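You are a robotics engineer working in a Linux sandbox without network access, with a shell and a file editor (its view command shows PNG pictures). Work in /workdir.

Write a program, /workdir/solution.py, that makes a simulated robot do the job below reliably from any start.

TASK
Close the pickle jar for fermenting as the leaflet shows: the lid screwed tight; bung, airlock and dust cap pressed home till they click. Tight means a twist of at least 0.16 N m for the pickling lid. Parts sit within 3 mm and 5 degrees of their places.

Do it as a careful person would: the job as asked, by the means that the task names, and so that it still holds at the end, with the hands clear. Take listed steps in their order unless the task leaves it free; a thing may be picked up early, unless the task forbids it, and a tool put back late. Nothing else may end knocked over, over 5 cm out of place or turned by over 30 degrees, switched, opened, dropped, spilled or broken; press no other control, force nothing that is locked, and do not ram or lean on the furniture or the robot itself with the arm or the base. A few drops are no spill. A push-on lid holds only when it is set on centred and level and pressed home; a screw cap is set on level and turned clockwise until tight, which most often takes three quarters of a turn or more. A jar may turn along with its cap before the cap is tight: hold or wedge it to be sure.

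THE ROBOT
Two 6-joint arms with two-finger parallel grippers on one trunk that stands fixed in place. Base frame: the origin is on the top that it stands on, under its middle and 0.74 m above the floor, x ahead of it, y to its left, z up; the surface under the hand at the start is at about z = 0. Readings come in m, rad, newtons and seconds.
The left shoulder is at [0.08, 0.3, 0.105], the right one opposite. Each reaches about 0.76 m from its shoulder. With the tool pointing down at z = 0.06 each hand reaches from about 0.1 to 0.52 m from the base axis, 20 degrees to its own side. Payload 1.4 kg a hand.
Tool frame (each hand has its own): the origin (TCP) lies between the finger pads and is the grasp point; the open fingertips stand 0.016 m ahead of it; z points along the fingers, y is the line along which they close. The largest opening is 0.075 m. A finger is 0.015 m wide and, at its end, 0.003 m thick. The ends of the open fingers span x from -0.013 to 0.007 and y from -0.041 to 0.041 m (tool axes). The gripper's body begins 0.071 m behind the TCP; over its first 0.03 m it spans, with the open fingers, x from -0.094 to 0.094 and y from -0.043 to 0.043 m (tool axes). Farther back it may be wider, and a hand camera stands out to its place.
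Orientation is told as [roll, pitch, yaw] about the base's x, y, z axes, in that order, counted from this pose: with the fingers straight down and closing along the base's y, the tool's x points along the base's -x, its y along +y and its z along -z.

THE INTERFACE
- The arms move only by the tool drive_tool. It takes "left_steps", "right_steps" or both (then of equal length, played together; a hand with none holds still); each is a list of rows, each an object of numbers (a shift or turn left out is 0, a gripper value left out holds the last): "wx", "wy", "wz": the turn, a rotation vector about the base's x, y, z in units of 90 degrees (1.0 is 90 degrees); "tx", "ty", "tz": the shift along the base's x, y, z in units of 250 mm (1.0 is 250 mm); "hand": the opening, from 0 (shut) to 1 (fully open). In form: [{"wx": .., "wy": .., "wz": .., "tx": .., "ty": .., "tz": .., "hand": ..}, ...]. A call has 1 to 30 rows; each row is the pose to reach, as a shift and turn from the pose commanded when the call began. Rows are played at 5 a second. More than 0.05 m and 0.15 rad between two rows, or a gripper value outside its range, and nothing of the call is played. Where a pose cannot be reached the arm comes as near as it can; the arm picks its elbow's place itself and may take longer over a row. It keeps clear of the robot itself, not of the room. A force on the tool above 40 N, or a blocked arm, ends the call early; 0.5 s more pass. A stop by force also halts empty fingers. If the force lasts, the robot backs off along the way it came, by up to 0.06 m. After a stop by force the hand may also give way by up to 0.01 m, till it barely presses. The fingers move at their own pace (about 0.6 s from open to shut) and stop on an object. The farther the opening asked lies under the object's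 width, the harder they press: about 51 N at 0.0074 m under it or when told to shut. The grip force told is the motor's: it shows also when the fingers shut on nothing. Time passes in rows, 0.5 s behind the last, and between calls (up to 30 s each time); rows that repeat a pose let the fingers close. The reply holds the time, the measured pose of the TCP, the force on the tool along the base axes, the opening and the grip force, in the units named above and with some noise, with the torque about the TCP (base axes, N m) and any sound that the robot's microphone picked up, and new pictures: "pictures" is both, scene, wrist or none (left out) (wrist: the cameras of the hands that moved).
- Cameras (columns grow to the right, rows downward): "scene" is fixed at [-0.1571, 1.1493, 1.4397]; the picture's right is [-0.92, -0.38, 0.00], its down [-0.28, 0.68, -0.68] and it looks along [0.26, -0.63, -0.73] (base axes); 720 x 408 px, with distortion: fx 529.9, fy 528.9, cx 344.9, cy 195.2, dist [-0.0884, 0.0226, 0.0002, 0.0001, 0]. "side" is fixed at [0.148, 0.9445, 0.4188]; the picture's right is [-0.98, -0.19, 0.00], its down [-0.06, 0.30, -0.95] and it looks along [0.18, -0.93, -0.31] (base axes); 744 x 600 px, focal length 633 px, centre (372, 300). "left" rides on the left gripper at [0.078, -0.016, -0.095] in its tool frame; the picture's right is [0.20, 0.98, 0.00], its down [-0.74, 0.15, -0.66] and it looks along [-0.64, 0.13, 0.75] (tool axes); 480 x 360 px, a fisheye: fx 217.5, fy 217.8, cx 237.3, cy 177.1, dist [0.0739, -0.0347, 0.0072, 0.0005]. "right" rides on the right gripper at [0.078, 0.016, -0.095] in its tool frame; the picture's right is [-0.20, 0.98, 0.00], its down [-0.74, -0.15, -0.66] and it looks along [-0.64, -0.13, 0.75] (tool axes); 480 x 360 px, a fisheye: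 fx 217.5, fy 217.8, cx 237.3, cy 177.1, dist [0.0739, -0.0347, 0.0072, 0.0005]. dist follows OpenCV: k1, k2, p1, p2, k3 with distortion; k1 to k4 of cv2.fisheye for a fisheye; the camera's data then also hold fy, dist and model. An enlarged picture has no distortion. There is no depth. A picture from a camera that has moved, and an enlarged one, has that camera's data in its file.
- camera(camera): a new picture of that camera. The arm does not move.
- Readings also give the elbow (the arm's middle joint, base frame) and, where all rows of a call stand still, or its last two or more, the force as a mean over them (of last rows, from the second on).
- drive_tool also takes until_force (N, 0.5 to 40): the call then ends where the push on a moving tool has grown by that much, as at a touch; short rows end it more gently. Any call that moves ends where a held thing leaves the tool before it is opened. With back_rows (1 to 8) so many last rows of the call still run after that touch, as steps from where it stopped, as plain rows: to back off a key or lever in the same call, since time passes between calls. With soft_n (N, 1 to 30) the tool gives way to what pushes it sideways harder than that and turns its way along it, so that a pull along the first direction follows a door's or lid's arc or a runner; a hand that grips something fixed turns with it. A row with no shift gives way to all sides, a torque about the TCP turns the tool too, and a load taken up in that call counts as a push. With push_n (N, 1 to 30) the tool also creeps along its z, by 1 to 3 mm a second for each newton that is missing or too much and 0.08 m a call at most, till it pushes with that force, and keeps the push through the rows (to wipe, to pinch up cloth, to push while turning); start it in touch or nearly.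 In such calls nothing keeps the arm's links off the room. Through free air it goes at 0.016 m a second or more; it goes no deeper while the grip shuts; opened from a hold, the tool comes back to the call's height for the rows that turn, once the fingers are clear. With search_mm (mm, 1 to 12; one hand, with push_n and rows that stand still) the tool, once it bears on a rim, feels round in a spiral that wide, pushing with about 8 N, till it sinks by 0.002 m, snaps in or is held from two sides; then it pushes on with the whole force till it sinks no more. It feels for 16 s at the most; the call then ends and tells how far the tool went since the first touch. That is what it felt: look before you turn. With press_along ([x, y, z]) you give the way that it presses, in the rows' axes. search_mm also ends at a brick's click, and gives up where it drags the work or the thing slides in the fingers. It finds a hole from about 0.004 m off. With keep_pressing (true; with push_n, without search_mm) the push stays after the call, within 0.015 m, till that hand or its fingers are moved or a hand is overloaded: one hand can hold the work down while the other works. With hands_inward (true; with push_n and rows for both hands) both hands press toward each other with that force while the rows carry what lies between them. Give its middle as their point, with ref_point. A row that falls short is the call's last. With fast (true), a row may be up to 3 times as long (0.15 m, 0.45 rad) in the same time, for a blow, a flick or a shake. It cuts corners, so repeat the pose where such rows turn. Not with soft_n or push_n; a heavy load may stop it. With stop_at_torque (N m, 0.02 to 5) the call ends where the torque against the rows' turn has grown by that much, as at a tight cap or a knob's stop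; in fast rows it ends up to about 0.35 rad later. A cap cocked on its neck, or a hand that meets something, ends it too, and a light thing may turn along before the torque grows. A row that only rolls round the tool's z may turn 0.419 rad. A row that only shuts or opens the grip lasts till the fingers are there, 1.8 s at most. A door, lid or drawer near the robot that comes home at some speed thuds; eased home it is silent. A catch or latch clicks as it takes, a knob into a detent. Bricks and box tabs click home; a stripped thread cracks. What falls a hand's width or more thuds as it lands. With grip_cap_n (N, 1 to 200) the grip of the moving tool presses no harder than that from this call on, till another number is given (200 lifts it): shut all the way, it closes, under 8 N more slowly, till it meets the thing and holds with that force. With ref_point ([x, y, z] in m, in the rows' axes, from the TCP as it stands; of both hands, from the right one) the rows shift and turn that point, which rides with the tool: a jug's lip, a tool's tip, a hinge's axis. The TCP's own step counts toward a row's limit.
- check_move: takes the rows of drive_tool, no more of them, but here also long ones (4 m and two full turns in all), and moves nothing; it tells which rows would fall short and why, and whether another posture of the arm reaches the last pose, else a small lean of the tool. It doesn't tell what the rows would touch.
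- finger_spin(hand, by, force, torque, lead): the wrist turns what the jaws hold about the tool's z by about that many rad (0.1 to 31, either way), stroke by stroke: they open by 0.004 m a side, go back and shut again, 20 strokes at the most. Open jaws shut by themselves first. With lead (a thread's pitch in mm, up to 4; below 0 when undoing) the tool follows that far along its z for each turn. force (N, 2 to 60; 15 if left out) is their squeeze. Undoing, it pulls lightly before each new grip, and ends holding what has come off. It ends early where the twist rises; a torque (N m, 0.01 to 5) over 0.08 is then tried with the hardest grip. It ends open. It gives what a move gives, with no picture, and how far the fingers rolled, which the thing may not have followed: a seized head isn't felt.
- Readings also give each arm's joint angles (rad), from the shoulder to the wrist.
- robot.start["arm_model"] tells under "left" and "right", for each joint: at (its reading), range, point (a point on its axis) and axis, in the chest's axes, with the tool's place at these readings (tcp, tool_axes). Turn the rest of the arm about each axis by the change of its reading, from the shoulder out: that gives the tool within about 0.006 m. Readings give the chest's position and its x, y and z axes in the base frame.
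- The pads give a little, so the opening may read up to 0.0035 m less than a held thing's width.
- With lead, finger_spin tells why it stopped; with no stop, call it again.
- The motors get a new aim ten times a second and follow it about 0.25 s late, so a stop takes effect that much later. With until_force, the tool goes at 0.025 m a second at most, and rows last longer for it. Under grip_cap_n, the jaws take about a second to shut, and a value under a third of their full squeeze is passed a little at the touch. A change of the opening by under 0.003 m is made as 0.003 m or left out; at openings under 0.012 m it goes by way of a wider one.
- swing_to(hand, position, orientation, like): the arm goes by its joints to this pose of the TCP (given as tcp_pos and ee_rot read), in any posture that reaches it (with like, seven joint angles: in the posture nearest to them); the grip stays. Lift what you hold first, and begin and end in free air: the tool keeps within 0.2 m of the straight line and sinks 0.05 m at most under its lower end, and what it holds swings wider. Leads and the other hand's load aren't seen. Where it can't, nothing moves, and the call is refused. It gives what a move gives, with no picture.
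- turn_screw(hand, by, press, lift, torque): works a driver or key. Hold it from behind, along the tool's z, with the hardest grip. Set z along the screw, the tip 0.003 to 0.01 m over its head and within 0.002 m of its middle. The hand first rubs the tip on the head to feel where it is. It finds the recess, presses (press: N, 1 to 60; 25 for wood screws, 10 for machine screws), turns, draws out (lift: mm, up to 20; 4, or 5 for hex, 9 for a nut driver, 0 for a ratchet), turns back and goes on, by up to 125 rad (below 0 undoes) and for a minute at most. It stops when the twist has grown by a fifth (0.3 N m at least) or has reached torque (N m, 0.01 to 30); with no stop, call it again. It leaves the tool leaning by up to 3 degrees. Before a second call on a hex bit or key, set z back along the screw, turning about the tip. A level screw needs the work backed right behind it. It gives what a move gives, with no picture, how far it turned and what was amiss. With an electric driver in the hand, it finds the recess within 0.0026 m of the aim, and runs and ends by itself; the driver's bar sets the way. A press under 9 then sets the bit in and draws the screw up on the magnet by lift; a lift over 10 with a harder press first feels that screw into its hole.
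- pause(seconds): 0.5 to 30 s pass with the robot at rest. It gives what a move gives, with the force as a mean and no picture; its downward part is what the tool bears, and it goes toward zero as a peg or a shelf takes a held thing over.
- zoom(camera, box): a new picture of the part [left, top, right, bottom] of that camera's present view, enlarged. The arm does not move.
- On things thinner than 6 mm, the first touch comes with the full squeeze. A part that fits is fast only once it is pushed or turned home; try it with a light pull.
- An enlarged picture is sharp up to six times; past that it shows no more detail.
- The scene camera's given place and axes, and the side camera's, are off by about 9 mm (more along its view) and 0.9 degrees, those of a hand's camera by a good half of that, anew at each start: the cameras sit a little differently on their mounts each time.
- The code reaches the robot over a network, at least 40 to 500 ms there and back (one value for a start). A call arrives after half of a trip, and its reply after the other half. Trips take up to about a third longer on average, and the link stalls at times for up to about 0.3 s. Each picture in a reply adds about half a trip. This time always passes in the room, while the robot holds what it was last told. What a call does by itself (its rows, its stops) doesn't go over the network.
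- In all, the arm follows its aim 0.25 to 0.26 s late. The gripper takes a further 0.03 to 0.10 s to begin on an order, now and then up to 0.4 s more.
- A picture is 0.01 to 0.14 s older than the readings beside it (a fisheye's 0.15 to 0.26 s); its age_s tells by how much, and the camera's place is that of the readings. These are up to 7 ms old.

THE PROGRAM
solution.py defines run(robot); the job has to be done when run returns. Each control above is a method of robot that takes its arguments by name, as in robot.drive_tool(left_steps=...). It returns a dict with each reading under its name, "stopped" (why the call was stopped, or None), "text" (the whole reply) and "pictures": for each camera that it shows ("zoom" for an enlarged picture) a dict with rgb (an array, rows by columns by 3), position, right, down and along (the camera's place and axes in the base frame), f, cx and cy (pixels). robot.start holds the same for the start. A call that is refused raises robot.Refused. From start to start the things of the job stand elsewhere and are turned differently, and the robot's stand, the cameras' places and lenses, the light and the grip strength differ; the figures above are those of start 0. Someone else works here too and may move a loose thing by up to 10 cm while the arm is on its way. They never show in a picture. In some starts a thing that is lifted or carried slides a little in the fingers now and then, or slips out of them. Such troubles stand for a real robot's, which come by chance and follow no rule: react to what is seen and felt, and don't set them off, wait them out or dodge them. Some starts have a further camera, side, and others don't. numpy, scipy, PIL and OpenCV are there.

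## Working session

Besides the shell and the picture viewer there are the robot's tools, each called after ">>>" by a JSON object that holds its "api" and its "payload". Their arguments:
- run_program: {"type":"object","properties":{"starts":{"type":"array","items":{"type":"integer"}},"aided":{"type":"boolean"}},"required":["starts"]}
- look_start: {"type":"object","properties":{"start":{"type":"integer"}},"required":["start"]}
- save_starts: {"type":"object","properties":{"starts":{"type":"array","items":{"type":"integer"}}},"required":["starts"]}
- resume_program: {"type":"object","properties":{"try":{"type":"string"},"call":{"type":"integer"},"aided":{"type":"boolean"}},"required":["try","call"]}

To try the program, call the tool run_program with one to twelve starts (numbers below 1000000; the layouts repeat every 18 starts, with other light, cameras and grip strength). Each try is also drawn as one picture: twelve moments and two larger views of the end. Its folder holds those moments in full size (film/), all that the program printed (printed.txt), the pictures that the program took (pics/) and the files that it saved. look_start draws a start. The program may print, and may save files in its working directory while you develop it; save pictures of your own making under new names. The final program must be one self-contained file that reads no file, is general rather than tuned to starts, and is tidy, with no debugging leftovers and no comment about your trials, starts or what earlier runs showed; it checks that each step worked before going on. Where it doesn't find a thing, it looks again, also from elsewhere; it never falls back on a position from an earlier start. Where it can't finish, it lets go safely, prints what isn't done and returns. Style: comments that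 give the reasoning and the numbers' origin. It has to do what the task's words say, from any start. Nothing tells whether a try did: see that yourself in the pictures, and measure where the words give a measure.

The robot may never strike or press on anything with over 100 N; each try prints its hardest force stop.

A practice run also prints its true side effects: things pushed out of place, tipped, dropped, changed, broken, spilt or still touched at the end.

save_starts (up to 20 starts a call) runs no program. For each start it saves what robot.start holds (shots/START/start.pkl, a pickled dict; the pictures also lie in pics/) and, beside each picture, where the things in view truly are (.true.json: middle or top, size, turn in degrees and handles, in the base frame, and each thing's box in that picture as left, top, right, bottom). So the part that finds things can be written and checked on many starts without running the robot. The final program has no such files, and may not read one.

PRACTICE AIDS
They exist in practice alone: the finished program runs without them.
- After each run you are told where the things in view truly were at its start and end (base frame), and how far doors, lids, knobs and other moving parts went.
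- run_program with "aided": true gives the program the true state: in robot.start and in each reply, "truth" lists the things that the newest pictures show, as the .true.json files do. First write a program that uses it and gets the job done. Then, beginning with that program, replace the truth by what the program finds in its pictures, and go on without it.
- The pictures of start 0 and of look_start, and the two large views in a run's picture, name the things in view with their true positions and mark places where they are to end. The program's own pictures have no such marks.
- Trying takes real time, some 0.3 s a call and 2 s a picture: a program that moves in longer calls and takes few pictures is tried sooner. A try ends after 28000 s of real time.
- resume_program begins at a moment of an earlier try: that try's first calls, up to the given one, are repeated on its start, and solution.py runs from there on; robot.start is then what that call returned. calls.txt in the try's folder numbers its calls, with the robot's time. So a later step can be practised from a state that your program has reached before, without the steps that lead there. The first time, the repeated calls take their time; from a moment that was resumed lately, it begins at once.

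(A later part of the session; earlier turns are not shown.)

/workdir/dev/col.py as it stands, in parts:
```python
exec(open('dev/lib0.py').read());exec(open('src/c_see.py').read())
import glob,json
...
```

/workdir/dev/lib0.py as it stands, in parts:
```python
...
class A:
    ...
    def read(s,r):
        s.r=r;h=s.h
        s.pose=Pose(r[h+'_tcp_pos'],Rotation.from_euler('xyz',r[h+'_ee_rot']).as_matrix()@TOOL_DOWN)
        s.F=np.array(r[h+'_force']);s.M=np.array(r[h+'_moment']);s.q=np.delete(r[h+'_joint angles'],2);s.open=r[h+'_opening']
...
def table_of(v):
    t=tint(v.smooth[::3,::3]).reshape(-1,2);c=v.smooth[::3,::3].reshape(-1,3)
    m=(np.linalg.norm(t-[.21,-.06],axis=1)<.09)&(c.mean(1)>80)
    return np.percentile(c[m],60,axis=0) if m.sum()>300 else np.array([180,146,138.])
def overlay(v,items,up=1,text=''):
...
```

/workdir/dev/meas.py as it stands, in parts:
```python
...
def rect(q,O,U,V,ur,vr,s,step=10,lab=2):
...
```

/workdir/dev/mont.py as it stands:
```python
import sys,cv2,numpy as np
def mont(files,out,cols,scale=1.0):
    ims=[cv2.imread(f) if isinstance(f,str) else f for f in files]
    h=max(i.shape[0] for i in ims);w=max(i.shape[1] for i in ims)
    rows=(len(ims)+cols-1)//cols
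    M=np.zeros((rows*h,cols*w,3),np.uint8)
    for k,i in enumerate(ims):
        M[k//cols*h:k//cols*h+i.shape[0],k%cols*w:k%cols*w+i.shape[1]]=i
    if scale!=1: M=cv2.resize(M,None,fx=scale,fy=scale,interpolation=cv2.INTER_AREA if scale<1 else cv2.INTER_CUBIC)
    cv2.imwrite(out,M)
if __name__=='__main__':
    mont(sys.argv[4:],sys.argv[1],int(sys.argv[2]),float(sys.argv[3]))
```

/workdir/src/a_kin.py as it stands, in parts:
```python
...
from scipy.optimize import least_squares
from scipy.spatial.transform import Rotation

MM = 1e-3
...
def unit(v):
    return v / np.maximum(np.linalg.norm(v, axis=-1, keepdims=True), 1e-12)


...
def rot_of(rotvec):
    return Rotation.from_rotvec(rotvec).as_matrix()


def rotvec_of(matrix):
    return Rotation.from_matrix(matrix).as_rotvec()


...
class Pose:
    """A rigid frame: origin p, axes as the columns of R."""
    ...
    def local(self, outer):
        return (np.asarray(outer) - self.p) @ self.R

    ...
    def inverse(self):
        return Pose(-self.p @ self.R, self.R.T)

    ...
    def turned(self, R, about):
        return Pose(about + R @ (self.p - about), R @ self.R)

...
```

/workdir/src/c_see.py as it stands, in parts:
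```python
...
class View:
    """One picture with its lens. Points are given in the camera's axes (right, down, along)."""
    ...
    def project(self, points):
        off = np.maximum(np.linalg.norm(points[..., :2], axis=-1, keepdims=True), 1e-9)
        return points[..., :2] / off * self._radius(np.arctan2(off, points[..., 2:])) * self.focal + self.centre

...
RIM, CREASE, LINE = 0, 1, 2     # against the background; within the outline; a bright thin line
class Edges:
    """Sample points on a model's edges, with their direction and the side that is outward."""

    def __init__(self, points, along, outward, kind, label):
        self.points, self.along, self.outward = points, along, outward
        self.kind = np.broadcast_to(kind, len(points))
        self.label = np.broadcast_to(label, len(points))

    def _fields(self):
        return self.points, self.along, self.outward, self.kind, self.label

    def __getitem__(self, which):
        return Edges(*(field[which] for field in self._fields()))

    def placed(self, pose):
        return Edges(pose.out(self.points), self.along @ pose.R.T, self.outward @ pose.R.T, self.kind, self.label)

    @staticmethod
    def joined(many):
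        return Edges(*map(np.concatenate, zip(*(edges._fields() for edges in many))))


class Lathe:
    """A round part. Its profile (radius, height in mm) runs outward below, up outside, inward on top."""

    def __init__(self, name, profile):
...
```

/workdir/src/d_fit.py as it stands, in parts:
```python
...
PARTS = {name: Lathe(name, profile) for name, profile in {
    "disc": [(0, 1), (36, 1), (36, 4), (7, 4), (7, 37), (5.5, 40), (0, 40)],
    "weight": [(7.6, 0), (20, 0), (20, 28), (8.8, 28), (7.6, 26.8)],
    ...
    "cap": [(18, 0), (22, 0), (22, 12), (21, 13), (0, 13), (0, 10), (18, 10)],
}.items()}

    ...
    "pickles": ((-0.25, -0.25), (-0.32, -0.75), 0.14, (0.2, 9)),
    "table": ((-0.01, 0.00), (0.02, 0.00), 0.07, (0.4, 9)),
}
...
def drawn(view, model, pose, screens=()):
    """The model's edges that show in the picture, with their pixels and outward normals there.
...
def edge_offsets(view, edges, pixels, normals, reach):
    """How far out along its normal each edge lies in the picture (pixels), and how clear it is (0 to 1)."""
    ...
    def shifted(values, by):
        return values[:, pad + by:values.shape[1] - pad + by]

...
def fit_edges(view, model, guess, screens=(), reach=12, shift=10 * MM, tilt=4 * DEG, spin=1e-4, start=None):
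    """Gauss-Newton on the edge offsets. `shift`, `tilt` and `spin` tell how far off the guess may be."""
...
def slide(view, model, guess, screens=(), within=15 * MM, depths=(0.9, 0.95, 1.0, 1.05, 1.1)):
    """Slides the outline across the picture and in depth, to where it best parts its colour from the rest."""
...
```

View /workdir/dev/m1.png

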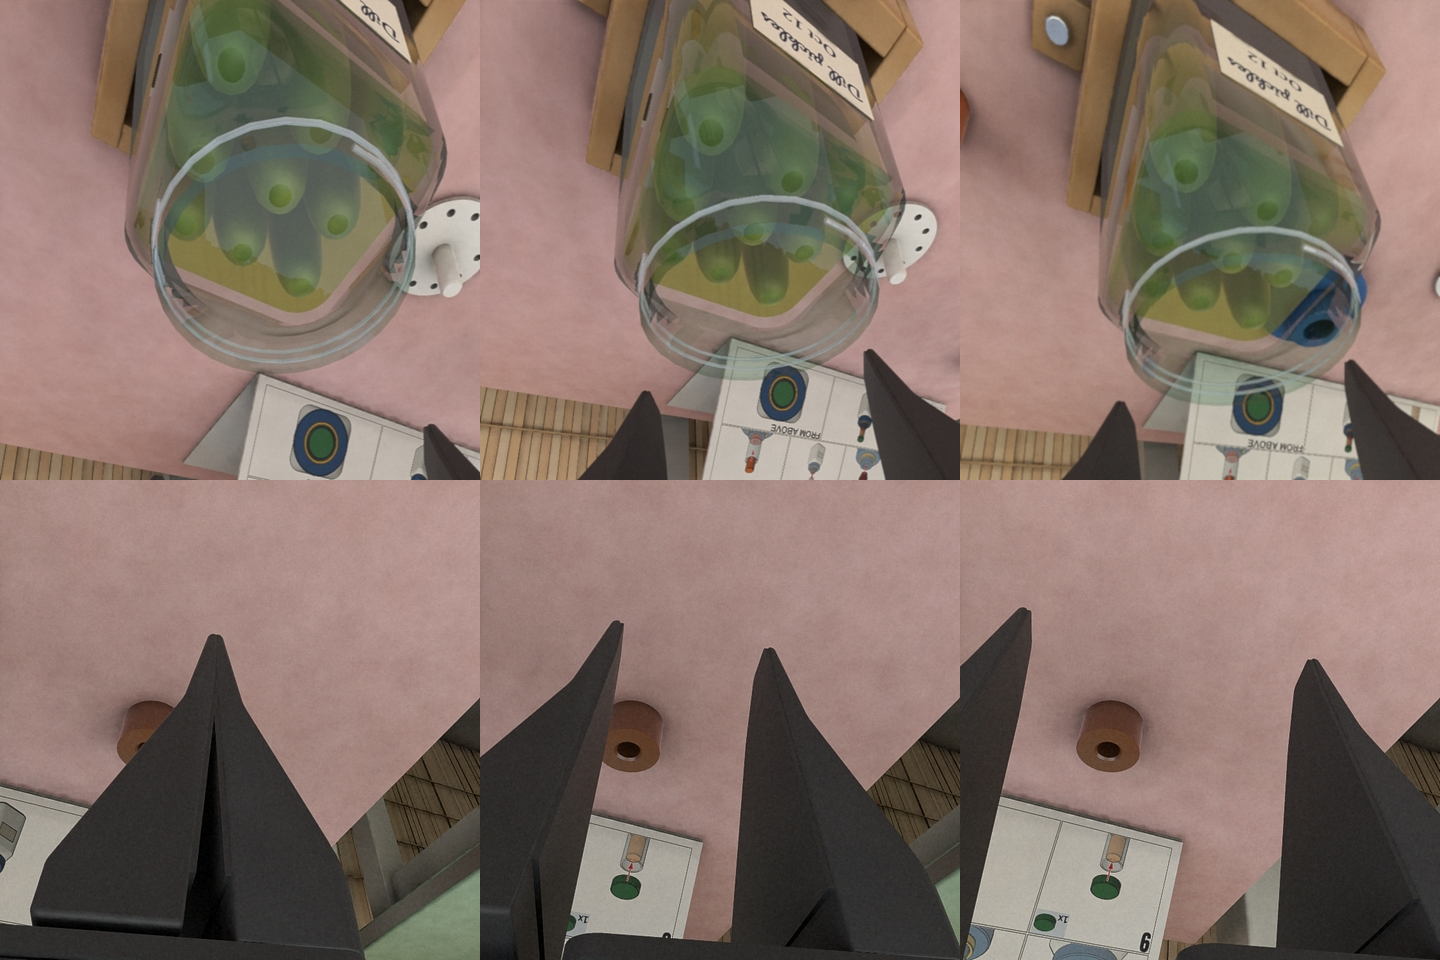

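```bash
cd /workdir; cat >> src/c_see.py <<'EOF'


class Solid:
    """A convex thing with flat faces, given by its corners in mm."""

    def __init__(self, name, corners, spacing=2 * MM):
        self.name, self.spacing = name, spacing
        self.corners = MM * np.array(corners, float)
        self.middle = self.corners.mean(axis=0)
        hull = ConvexHull(self.corners)
        self.normals, self.levels = hull.equations[:, :3], hull.equations[:, 3]
        self.seams = [(face, other, *np.delete(hull.simplices[face], k))
                      for face, others in enumerate(hull.neighbors) for k, other in enumerate(others) if face < other]

    def hides(self, points, eye):
        outside = points @ self.normals.T + self.levels
        leaving = unit(eye - points) @ self.normals.T
        cross = -outside / np.where(leaving == 0, 1e-12, leaving)
        enters = np.where(leaving < 0, cross, 0).max(axis=1)
        return np.maximum(enters, 0) < np.where(leaving >= 0, cross, np.inf).min(axis=1)

    def edges(self, eye):
        facing = self.normals @ eye + self.levels > 0
        return Edges.joined([Edges.line(self.corners[a], self.corners[b], unit(self.normals[f] + self.normals[g]),
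                                        RIM, self.name, self.spacing)
                             for f, g, a, b in self.seams if facing[f] != facing[g]])


class Group:
    """Several models, each with its pose, that move as one and hide one another."""

    def __init__(self, members, middle):
        self.members, self.middle = members, np.array(middle, float)

    def hides(self, points, eye):
        return np.any([model.hides(pose.local(points), pose.local(eye)) for model, pose in self.members], axis=0)

    def edges(self, eye):
        found = []
        for i, (model, pose) in enumerate(self.members):
            edges = model.edges(pose.local(eye)).placed(pose)
            for other, place in self.members[:i] + self.members[i + 1:]:
                edges = edges[~other.hides(place.local(edges.points + 0.05 * MM * edges.outward), place.local(eye))]
            found.append(edges)
        return Edges.joined(found)
EOF
python3 - <<'EOF'
import re
s=open('src/c_see.py').read()
s=s.replace('''    @staticmethod
    def joined(many):''','''    @staticmethod
    def line(a, b, outward, kind, label, spacing):
        count = int(np.linalg.norm(b - a) / spacing + 0.8)
        points = a + (b - a) * ((np.arange(count) + 0.5) / max(count, 1))[:, None]
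        return Edges(points, np.tile(unit(b - a), (count, 1)), np.tile(outward, (count, 1)), kind, label)

    @staticmethod
    def joined(many):''')
open('src/c_see.py','w').write(s)
s=open('src/a_kin.py').read()
s=s.replace("from scipy.spatial.transform","from scipy.spatial import ConvexHull\nfrom scipy.spatial.transform")
open('src/a_kin.py','w').write(s)
EOF
cat > dev/g1.py <<'EOF'
exec(open('dev/lib0.py').read())
import glob
ims=[]
for f in ['runs/005_start4/fing_left0.pkl','runs/005_start4/fing_right0.5.pkl']:
    d=pickle.load(open(f,'rb'));v=View(d['pic']);T=Pose(d['p'],d['R']);c=T.inverse()@v.told
    print(c.p,c.R,v.focal,v.centre,d['open'])
    im=(255*(v.rgb/255)**.5).astype('u1')[100:,:,::-1]
    ims.append(cv2.resize(im,None,fx=1.7,fy=1.7,interpolation=cv2.INTER_CUBIC))
mont(ims,'dev/m1.png',2)
EOF
python3 dev/g1.py
```

```text
[ 0.0782 -0.016  -0.0942] [[ 0.2022 -0.7381 -0.6437]
 [ 0.9793  0.1532  0.1319]
 [ 0.0012 -0.6571  0.7538]] [459.4 459.4] [232.  231.5] 0.0
[ 0.078   0.0152 -0.0949] [[-0.2042 -0.739  -0.642 ]
 [ 0.9789 -0.1543 -0.1338]
 [-0.0002 -0.6558  0.7549]] [459.4 459.4] [232.  231.5] 0.038
```

View /workdir/dev/m1.png

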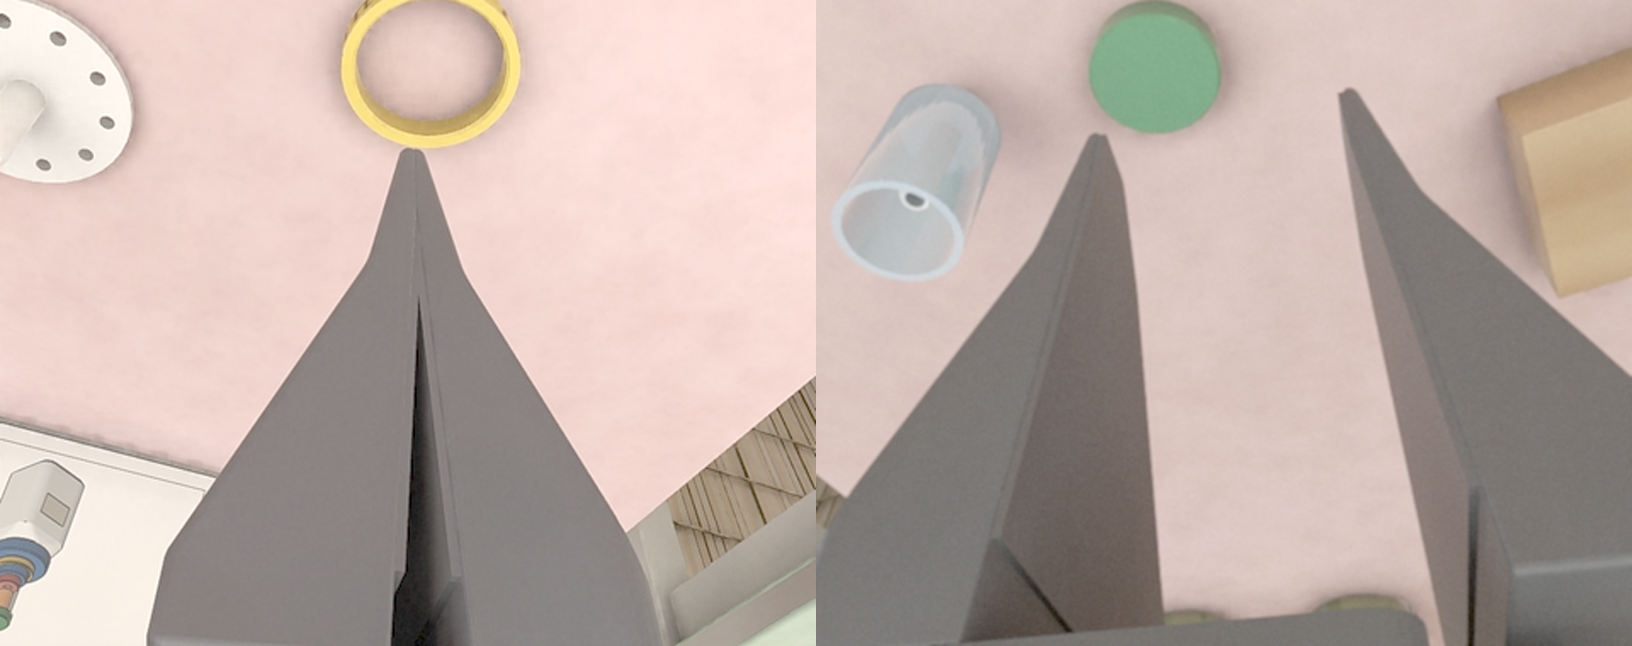

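```bash
cd /workdir; python3 - <<'EOF'
s=open('src/d_fit.py').read()
a=s.index('    "disc": [(0, 1)');b=s.index('}.items()}')
s=s[:a]+'''    "disc": [(0, 2), (36, 2), (36, 5), (7, 5), (7, 37.8), (5.6, 40), (0, 40)],
    "weight": [(7.7, 0), (21, 0), (21, 28), (9.2, 28), (7.7, 26.4)],
    "lid": [(43.5, 0), (46.7, 0), (46.7, 16), (45.1, 18.2), (23.8, 18.2), (23.8, 41), (22.8, 42), (14.4, 42),
            (13.9, 41.5), (13.9, 14), (43.5, 14)],
    "ring": [(25.7, 0), (29, 0), (29, 12), (25.7, 12)],
    "bung": [(5.1, 0), (10.9, 0), (12.8, 5), (12.8, 14), (16.5, 14), (16.5, 25), (15.5, 26), (6.5, 26), (5.1, 24.5)],
    "airlock": [(0, 0), (3.3, 0), (4.5, 4), (4.5, 20), (18, 20), (18, 76), (15.5, 76), (15.5, 23), (0, 23)],
    "bell": [(10, 0), (12, 0), (12, 33), (11, 34), (0, 34), (0, 32), (10, 32)],
    "cap": [(18.5, 0), (22, 0), (22, 12), (21, 13), (0, 13), (0, 10), (18.5, 10)],
'''+s[b:]
s=s.replace('''    "table": ((''','''    "finger": ((-0.22, 0.04), (-0.05, 0.02), 0.25, (-9, 0.5)),
    "table": ((''')
open('src/d_fit.py','w').write(s)
EOF
cat > dev/g2.py <<'EOF'
exec(open('dev/lib0.py').read())
import glob
def model(P,o):
    xb0,t0,z1,xb1,xf1,yi1,t1,xb2,xf2,yi2,t2,yi0,c=P
    tip=[(7,yi0,16-c),(7,t0,16-c),(7-c,yi0,16),(7-c,t0,16),(xb0,yi0,16),(xb0,t0,16)]
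    kink=[(xf1,yi1,z1),(xf1,t1,z1),(xb1,yi1,z1),(xb1,yi1+2,z1)]
    up=[(xf2,yi2,-40),(xf2,t2,-40),(xb2,yi2,-40),(xb2,yi2+3,-40)]
    mem=[(Solid('finger',np.array(s)*[1,k,1],1.5*MM),Pose([0,k*o/2,0],np.eye(3))) for k in (1,-1) for s in (tip+kink,kink+up)]
    class F(Group):
        def edges(s,eye):
            e=Group.edges(s,eye);return e[(e.points[:,2]>-.034)&(np.abs(e.points[:,2]-z1*MM)>1e-6)&((o>.01)|(np.abs(e.points[:,1])>.002)|(e.points[:,2]>.014))]
    return F(mem,[0,0,0])
P=np.array([-5,2,-9,-30,7,0.1,5,-62,7,2,17,0,1.5])
D=[]
for s in (0,4,9):
  for h in HANDS:
    L=[]
    for o in (0,0.5,1):
        d=pickle.load(open(f'runs/005_start{s}/fing_{h}{o}.pkl','rb'));v=View(d['pic']);v.table=table_of(v)
        L.append((v,o*.075));g=v.told.inverse()@Pose(d['p'],d['R'])
    sc,g2=slide(L[1][0],model(P,.0375),g,within=.014)
    D.append([L,g,fit_edges(L[1][0],model(P,.0375),g,shift=5*MM,tilt=.5*DEG,spin=.5*DEG,start=g2).pose,h])
for reach in (10,8,5,4,3,2,2):
    Js=[];r=[];n=len(P)
    for i,(L,g,pose,h) in enumerate(D):
        for v,o in L:
            m=model(P,o);e,px,nr=drawn(v,m,pose);off,cl=edge_offsets(v,e,px,nr,reach)
            J=np.zeros((len(px),n+6*len(D)))
            slope=np.stack([((v.project(e.points+1e-5*k)-px)*nr).sum(1)/1e-5 for k in np.eye(3)],1)
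            J[:,n+6*i:n+6*i+6]=np.c_[slope*MM,np.cross(e.points-pose.p,slope)*DEG]
            for k in range(n):
                Q=P.copy();Q[k]+=.05;e2,px2,nr2=drawn(v,model(Q,o),pose)
                j=np.argmin(np.linalg.norm(px[:,None]-px2[None],axis=2)+20*(1-nr@nr2.T),1)
                J[:,k]=np.clip(((px2[j]-px)*nr2[j]).sum(1)/.05,-10,10)
            w=cl/(1+(off/(reach/2))**2);Js.append(J*w[:,None]);r.append(off*w)
        J=np.zeros((3,n+6*len(D)));J[:,n+6*i+3:n+6*i+6]=np.eye(3)*4;Js.append(J);r.append(-4*rotvec_of(pose.R@g.R.T)/DEG)
    J=np.vstack(Js);r=np.concatenate(r);x=np.linalg.solve(J.T@J+.3*np.eye(J.shape[1]),J.T@r)
    P=P+x[:n];print(np.round(P,2),np.std(r))
    for i,d in enumerate(D):
        y=x[n+6*i:n+6*i+6];d[2]=d[2].turned(rot_of(y[3:]*DEG),d[2].p).shifted(y[:3]*MM)
for L,g,pose,h in D: print(h,(pose.inverse().p-g.inverse().p)*1e3,rotvec_of(pose.R@g.R.T)/DEG)
mont([overlay(v,[(model(P,o),d[2],())]) for d in D[2:4] for v,o in d[0]],'dev/m1.png',3)
EOF
python3 dev/g2.py
```

```text
[ -7.53   1.92 -12.03 -31.8    7.3    0.8    6.16 -57.46   9.7    2.81  16.04   0.16   2.76] 1.6698101273884736
[ -7.77   1.93 -13.3  -32.63   7.38   1.04   6.41 -56.78  10.03   2.93  15.76   0.2    2.98] 1.0100055365265206
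[ -7.88   1.86 -13.58 -33.1    7.32   1.12   6.39 -56.79   9.98   2.94  15.72   0.22   3.17] 0.7413631836161851
[ -7.99   1.82 -13.7  -33.42   7.25   1.16   6.34 -56.95   9.88   2.96  15.72   0.23   3.36] 0.6367999506644334
[ -8.14   1.78 -13.75 -33.75   7.13   1.2    6.29 -57.25   9.7    2.99  15.75   0.23   3.57] 0.50752521944918
[ -8.31   1.77 -13.76 -34.16   6.88   1.24   6.29 -57.74   9.38   3.02  15.82   0.21   3.81] 0.37707098069048023
[ -8.45   1.77 -13.76 -34.46   6.7    1.27   6.31 -58.15   9.1    3.06  15.89   0.2    3.99] 0.3643466940926927
left [-8.8113  7.2256  4.0469] [-0.0156 -0.0241 -0.3016]
right [-6.1685 -5.8668  0.5424] [ 0.1561 -0.5998 -0.1844]
left [-1.7617  0.6547  6.1189] [-0.1755  0.9808 -0.2298]
right [-5.4174 -4.2865  3.8513] [ 0.0065 -0.823   0.0247]
left [-1.4981  4.4986  0.2228] [-0.1158  0.6734 -0.1997]
right [ 1.1174  3.4386 -2.5067] [-0.3439 -1.437  -0.0753]
```

View /workdir/dev/m1.png

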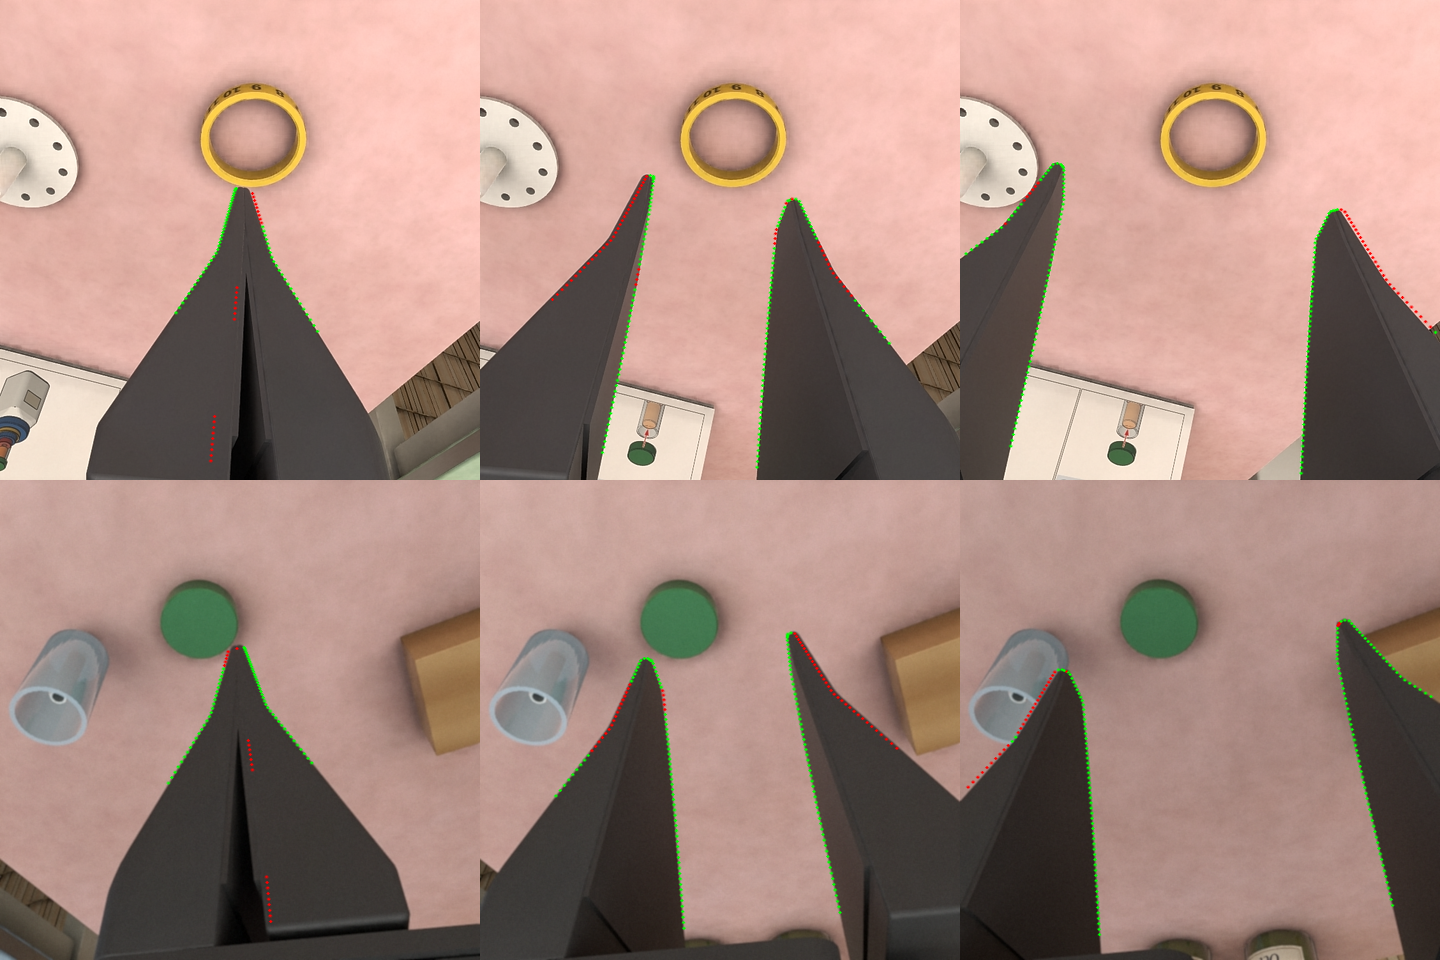

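```bash
cd /workdir; sed -i "s/L.append((v,o\*.075))/print(d['open'],end=' ');L.append((v,d['open']))/; s/yi0,c=P/yi0,c=P;c=1;yi0=0/" dev/g2.py; python3 dev/g2.py
```

```text
0.0 0.038 0.075 0.0 0.038 0.075 0.0 0.038 0.075 0.0 0.038 0.075 0.0 0.0381 0.0751 0.0 0.0381 0.0751 [ -7.34   1.91 -10.91 -28.69   7.76   0.33   6.1  -56.01   9.58   2.47  16.64   0.     1.5 ] 1.743713754551814
[ -7.     2.03 -12.59 -29.73   8.12   0.5    6.39 -54.7    9.88   2.47  16.62   0.     1.5 ] 0.8571345637460895
[ -6.82   2.07 -12.98 -30.06   8.26   0.57   6.4  -54.36   9.98   2.44  16.6    0.     1.5 ] 0.6509802321326296
[ -6.74   2.08 -13.11 -30.19   8.33   0.6    6.37 -54.24  10.06   2.43  16.57   0.     1.5 ] 0.5925237374986538
[ -6.7    2.09 -13.15 -30.33   8.35   0.63   6.34 -54.16  10.14   2.41  16.52   0.     1.5 ] 0.5114729346745059
[ -6.67   2.08 -13.15 -30.42   8.36   0.67   6.29 -54.1   10.19   2.38  16.48   0.     1.5 ] 0.3867399605698952
[ -6.67   2.05 -13.13 -30.43   8.33   0.68   6.28 -54.12  10.2    2.38  16.48   0.     1.5 ] 0.3780094802042477
left [-7.0576  6.7692  4.9443] [ 0.1603 -0.2197 -0.1307]
right [-4.5662 -5.5487  1.3447] [ 0.2352 -0.4502 -0.3449]
left [-0.3743  0.2384  6.6109] [-0.282   0.7478 -0.0528]
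right [-3.825  -3.9774  4.5905] [ 0.0675 -0.6766 -0.1458]
left [0.0042 4.128  0.5937] [-0.208   0.4845 -0.0564]
right [ 2.5888  3.8871 -1.9281] [-0.3812 -1.1903 -0.2108]
```

```bash
cd /workdir; ls runs/003_start0 | grep -i jar; cat dev/meas.py; python3 dev/mont.py dev/m1.png 2 1.6 runs/005_start9/jar0_zoom.png runs/005_start9/jar1_zoom.png
```

```text
scene_pickle_jar.pkl
scene_pickle_jar.png
side_pickle_jar.pkl
side_pickle_jar.png
import pickle,numpy as np,cv2,sys
sys.path.insert(0,'dev')
from mont import mont
def rect(q,O,U,V,ur,vr,s,step=10,lab=2):
    us=np.arange(ur[0],ur[1],1/s);vs=np.arange(vr[1],vr[0],-1/s)
    X=O+us[None,:,None]*U*1e-3+vs[:,None,None]*V*1e-3-q['position']
    z=X@q['along'];mx=q['f']*(X@q['right'])/z+q['cx'];my=q['f']*(X@q['down'])/z+q['cy']
    im=cv2.remap(q['rgb'][:,:,::-1].copy(),mx.astype('f'),my.astype('f'),cv2.INTER_CUBIC)
    im=(255*(im/255.)**.7).astype('u1');o=im.copy()
    for u in range(-300,300,step):
        if ur[0]<u<ur[1]:
            x=int((u-ur[0])*s);cv2.line(o,(x,0),(x,9999),(0,255,255),1)
            if u%(lab*step)==0:cv2.putText(im,str(u),(x+1,12),0,.4,(0,0,255));cv2.putText(o,str(u),(x+1,12),0,.4,(0,0,255))
        if vr[0]<u<vr[1]:
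            y=int((vr[1]-u)*s);cv2.line(o,(0,y),(9999,y),(0,255,255),1)
            if u%(lab*step)==0:cv2.putText(im,str(u),(1,y-1),0,.4,(0,0,255));cv2.putText(o,str(u),(1,y-1),0,.4,(0,0,255))
    return cv2.addWeighted(im,.75,o,.25,0)
if __name__=='__main__':
    L=lambda n:pickle.load(open(f'runs/004_start0/{n}.pkl','rb'))[0]
    X,Z=np.array([-1.,0,0]),np.array([0,0,1.])
    a=rect(L('g0'),np.array([.2983,.4489,.1186]),X,Z,(-130,115),(-30,220),2.6)
    b=rect(L('g0'),np.array([.2983,.4889,.1186]),X,Z,(-130,115),(-30,220),2.6)
    c=rect(L('g1'),np.array([.3,.457,.1195]),X,Z,(-80,80),(-30,130),4)
    mont([a,b,c],'dev/m1.png',3)
```

View /workdir/dev/m1.png

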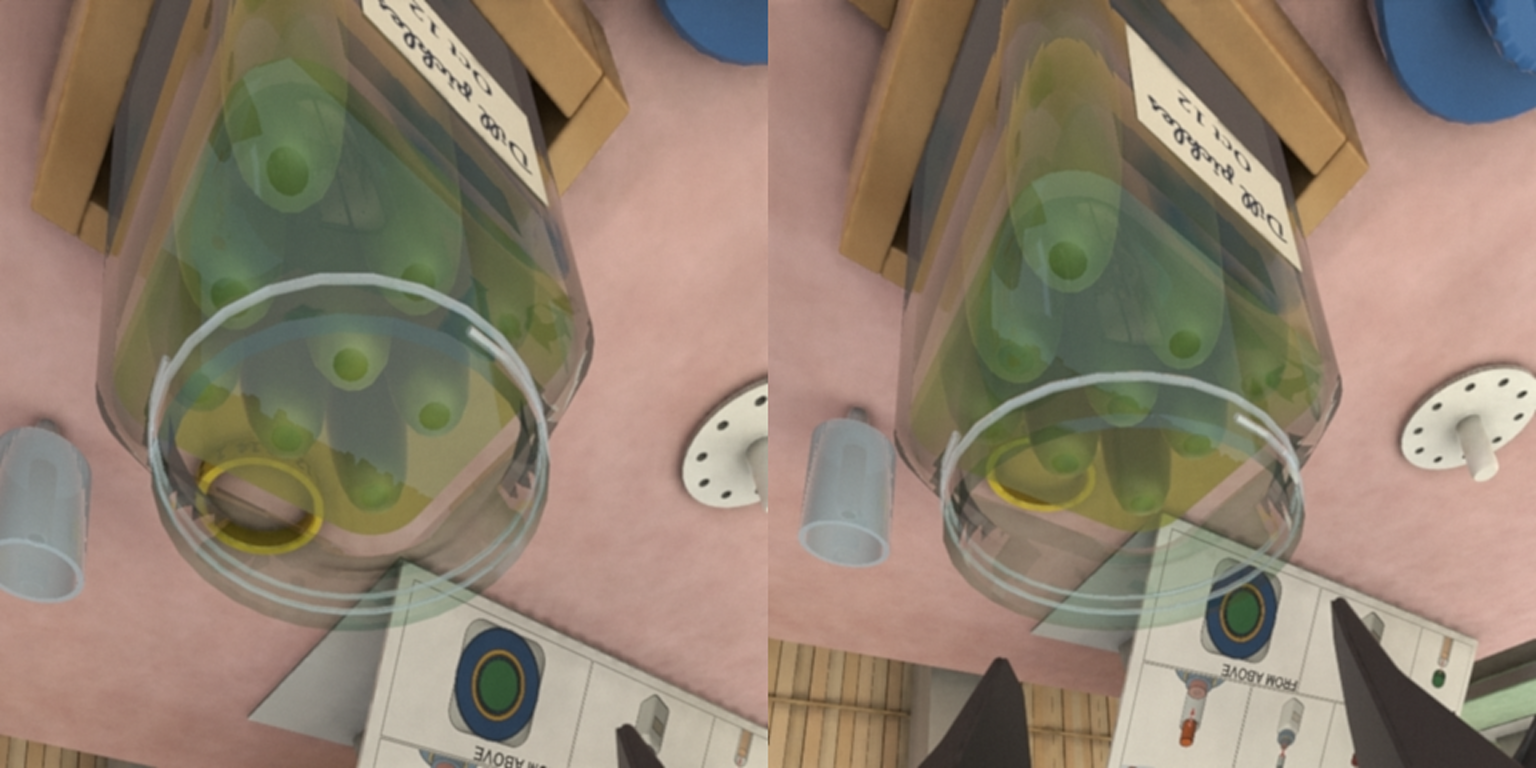

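```bash
cd /workdir; cat > dev/j0.py <<'EOF'
exec(open('dev/lib0.py').read())
from meas import rect
import json
ims=[]
for s in (0,7):
    q=pickle.load(open(f'runs/003_start{s}/side_pickle_jar.pkl','rb'))
    if not isinstance(q,dict) or 'rgb' not in q: q=q[0]
    import glob
    T=json.load(open(glob.glob(f'shots/{s}/pics/*side.true.json')[0]));T=T if isinstance(T,list) else T['things']
    c=[t for t in T if t['name']=='pickle jar'][0];print(c,q['position'],q['f'])
    O=np.array([*c['centre'][:2],0]);U=unit(np.cross(O-q['position'],UP))
    ims.append(rect(q,O,U,UP,(-90,90),(-30,200),4.2))
mont(ims,'dev/m1.png',2)
EOF
python3 dev/j0.py
```

```text
{'name': 'pickle jar', 'centre': [0.35, -0.07, 0.086], 'size': [0.092, 0.092, 0.155], 'yaw': -90.0, 'tilt': 0, 'foot_top_z': [0.008, 0.163], 'box': [334, 243, 394, 330]} [0.148  0.9445 0.4188] 2630.2
{'name': 'pickle jar', 'centre': [0.3, -0.07, 0.086], 'size': [0.092, 0.092, 0.155], 'yaw': -90.0, 'tilt': 0, 'foot_top_z': [0.008, 0.163], 'box': [355, 286, 405, 350]} [-0.3587  1.4432  0.8543] 4403.8
```

View /workdir/dev/m1.png

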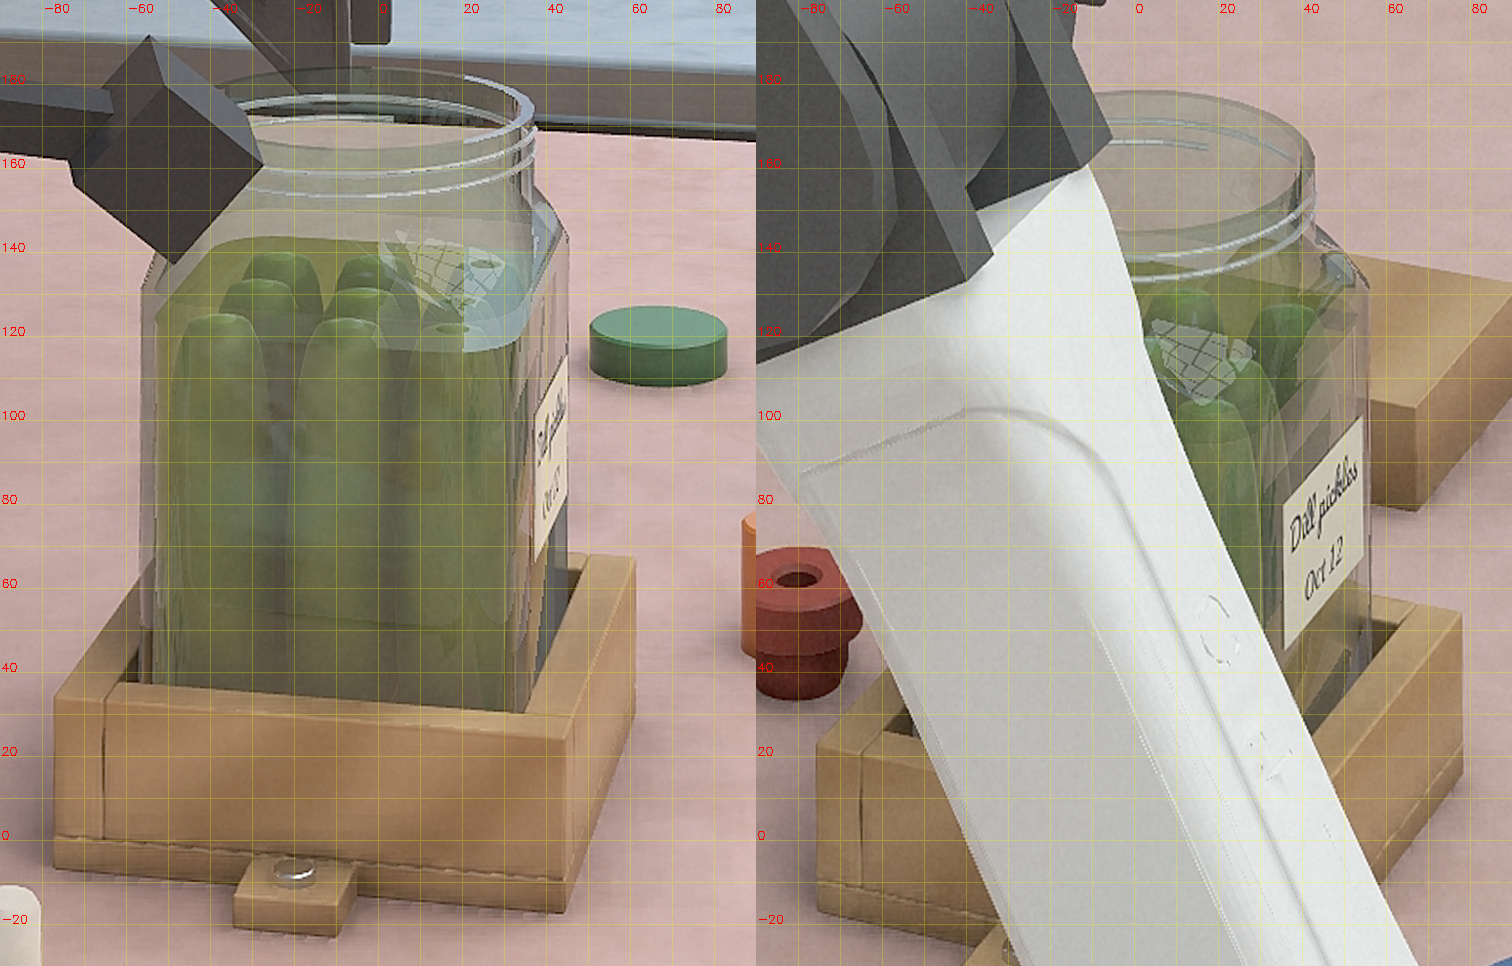

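```bash
cd /workdir; python3 - <<'EOF'
s=open('src/d_fit.py').read()
s=s.replace('''    "finger": ((''','''    "label": ((-0.16, -0.08), (-0.08, -0.16), 0.06, (0.7, 9)),
    "finger": ((''')
open('src/d_fit.py','w').write(s)
EOF
cat > dev/bundle.py <<'EOF'
def bundle(model,P,D,reaches,prior=None,eps=.05):
    """D: list of [view,pose,screens]; model(P)->model"""
    P0=P.copy();n=len(P)
    for reach in reaches:
        H=np.zeros((n,n));g=np.zeros(n);keep=[];rr=[]
        ms=[model(P)]+[model(P+eps*np.eye(n)[k]) for k in range(n)]
        for d in D:
            v,pose,scr=d[:3]
            e,px,nr=drawn(v,ms[0],pose,scr)
            if len(px)<20: continue
            off,cl=edge_offsets(v,e,px,nr,reach);mid=pose.out(ms[0].middle)
            slope=np.stack([((v.project(e.points+1e-5*k)-px)*nr).sum(1)/1e-5 for k in np.eye(3)],1)
            B=np.c_[slope*MM,np.cross(e.points-mid,slope)*DEG];J=np.zeros((len(px),n))
            for k in range(n):
                e2,px2,nr2=drawn(v,ms[k+1],pose,scr)
                j=np.argmin(np.linalg.norm(e.points[:,None]-e2.points[None],axis=2)+.01*(1-nr@nr2.T),1)
                J[:,k]=((px2[j]-px)*nr2[j]).sum(1)/eps*(np.linalg.norm(e2.points[j]-e.points,axis=1)<4*eps*MM)
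            w=cl/(1+(off/(reach/2))**2);J=J*w[:,None];B=B*w[:,None];r=off*w;rr.append(r)
            Bi=np.linalg.inv(B.T@B+.05*np.eye(6))@B.T
            H+=J.T@(J-B@(Bi@J));g+=J.T@(r-B@(Bi@r));keep.append((d,Bi,J,r,mid))
        W=np.diag(1/np.array(prior,float)**2)
        x=np.linalg.solve(H+W,g-W@(P-P0));P=P+x;print(np.round(P,2),np.round(np.std(np.concatenate(rr)),3))
        for d,Bi,J,r,mid in keep:
            y=Bi@(r-J@x);d[1]=d[1].turned(rot_of(y[3:]*DEG),mid).shifted(y[:3]*MM)
    print('sd',np.round(np.sqrt(np.diag(np.linalg.inv(H+W))),2))
    return P
EOF
cat > dev/j1.py <<'EOF'
exec(open('dev/lib0.py').read());exec(open('dev/bundle.py').read())
import glob
def box(x,y,z): return list(itertools.product(x,y,z))
class J:
    middle=np.array([0,0,.12])
    def __init__(s,P):
        Rh,z0,pitch,lx,lw,la,lb,tw,th,Rr,top,tb=P
        turn=np.linspace(-80,510,130)*DEG;out=np.c_[np.cos(turn),np.sin(turn),0*turn]
        s.helix=Edges(MM*(Rh*out+np.outer(z0+pitch*turn/2/np.pi,UP)),np.cross(UP,out),out,LINE,'thread')
        turn=np.linspace(0,360,60,endpoint=False)*DEG;out=np.c_[np.cos(turn),np.sin(turn),0*turn]
        s.rim=Edges(MM*(Rr*out+top*UP),np.cross(UP,out),out,CREASE,'glass')
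        s.label=Solid('label',box((-lx,-lx+.01),(-lw,lw),(la,lb)),4*MM)
        s.tray=Solid('wood',box((-tw,tw),(-tw,tw),(tb,th)),6*MM)
        s.body=Solid('',box((-47,47),(-47,47),(43,165)))
    def edges(s,eye):
        t=s.tray.edges(eye);L=[s.helix,s.rim[s.rim.outward@eye<0],t[~s.body.hides(t.points,eye)]]
        if eye[0]<-.06: L.append(s.label.edges(eye))
        return Edges.joined(L)
P=np.array([42,150,5,46.3,30,55,93,60,43,41.5,163,0.])
D=[]
for f in sorted(glob.glob('runs/005_*/jar?_fish.pkl')):
    d=pickle.load(open(f,'rb'));v=View(d['pic']);v.table=table_of(v)
    g=v.told.inverse()@Pose([*d['T']['jar']['centre'][:2],0],np.eye(3))
    sc,p=slide(v,J(P),g,within=.025);F=fit_edges(v,J(P),g,shift=.02,tilt=5*DEG,spin=5*DEG,start=p,reach=8);print(f,sc,F.support)
    D.append([v,F.pose,()])
    d=pickle.load(open(f.replace('fish','zoom'),'rb'));z=View(d['pic']);z.table=v.table
    D.append([z,fit_edges(z,J(P),z.told.inverse()@v.told@F.pose,spin=2*DEG,reach=8).pose,()])
P=bundle(J,P,D,(8,6,5,4,3,2,2,2),[1,3,1,.01,3,5,5,2,3,1,.01,.01])
mont([overlay(v,[(J(P),p,())]) for v,p,_ in D],'dev/m1.png',4,.9)
EOF
python3 dev/j1.py
```

```text
runs/005_start0/jar0_fish.pkl 0.45521658117120917 0.38613492
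runs/005_start0/jar1_fish.pkl 0.4357394642300076 0.6624874
runs/005_start4/jar0_fish.pkl 0.43589528401692706 0.67187333
runs/005_start4/jar1_fish.pkl 0.5296120749579536 0.69447744
runs/005_start9/jar0_fish.pkl 0.42302947208799163 0.6017545
runs/005_start9/jar1_fish.pkl 0.4462418726512364 0.65105706
[ 42.51 150.79   5.12  46.3   29.74  54.83  92.21  60.67  38.67  42.33 163.     0.  ] 0.991
[ 42.6  150.99   5.19  46.3   29.53  55.29  92.43  60.71  36.12  42.62 163.     0.  ] 0.719
[ 42.59 150.94   5.28  46.3   29.47  55.44  92.51  60.76  35.57  42.65 163.     0.  ] 0.565
[ 42.52 150.94   5.33  46.3   29.32  55.84  92.87  60.72  35.58  42.61 163.     0.  ] 0.445
[ 42.44 150.94   5.35  46.3   29.14  56.27  93.24  60.66  35.71  42.54 163.     0.  ] 0.35
[ 42.37 150.94   5.36  46.3   28.99  56.63  93.56  60.59  35.85  42.47 163.     0.  ] 0.259
[ 42.31 150.96   5.35  46.3   28.8   57.06  93.89  60.51  35.92  42.41 163.     0.  ] 0.256
[ 42.23 150.99   5.34  46.3   28.56  57.68  94.35  60.41  36.23  42.33 163.     0.  ] 0.254
sd [0.12 0.14 0.06 0.01 0.31 0.79 0.61 0.17 0.42 0.17 0.01 0.01]
```

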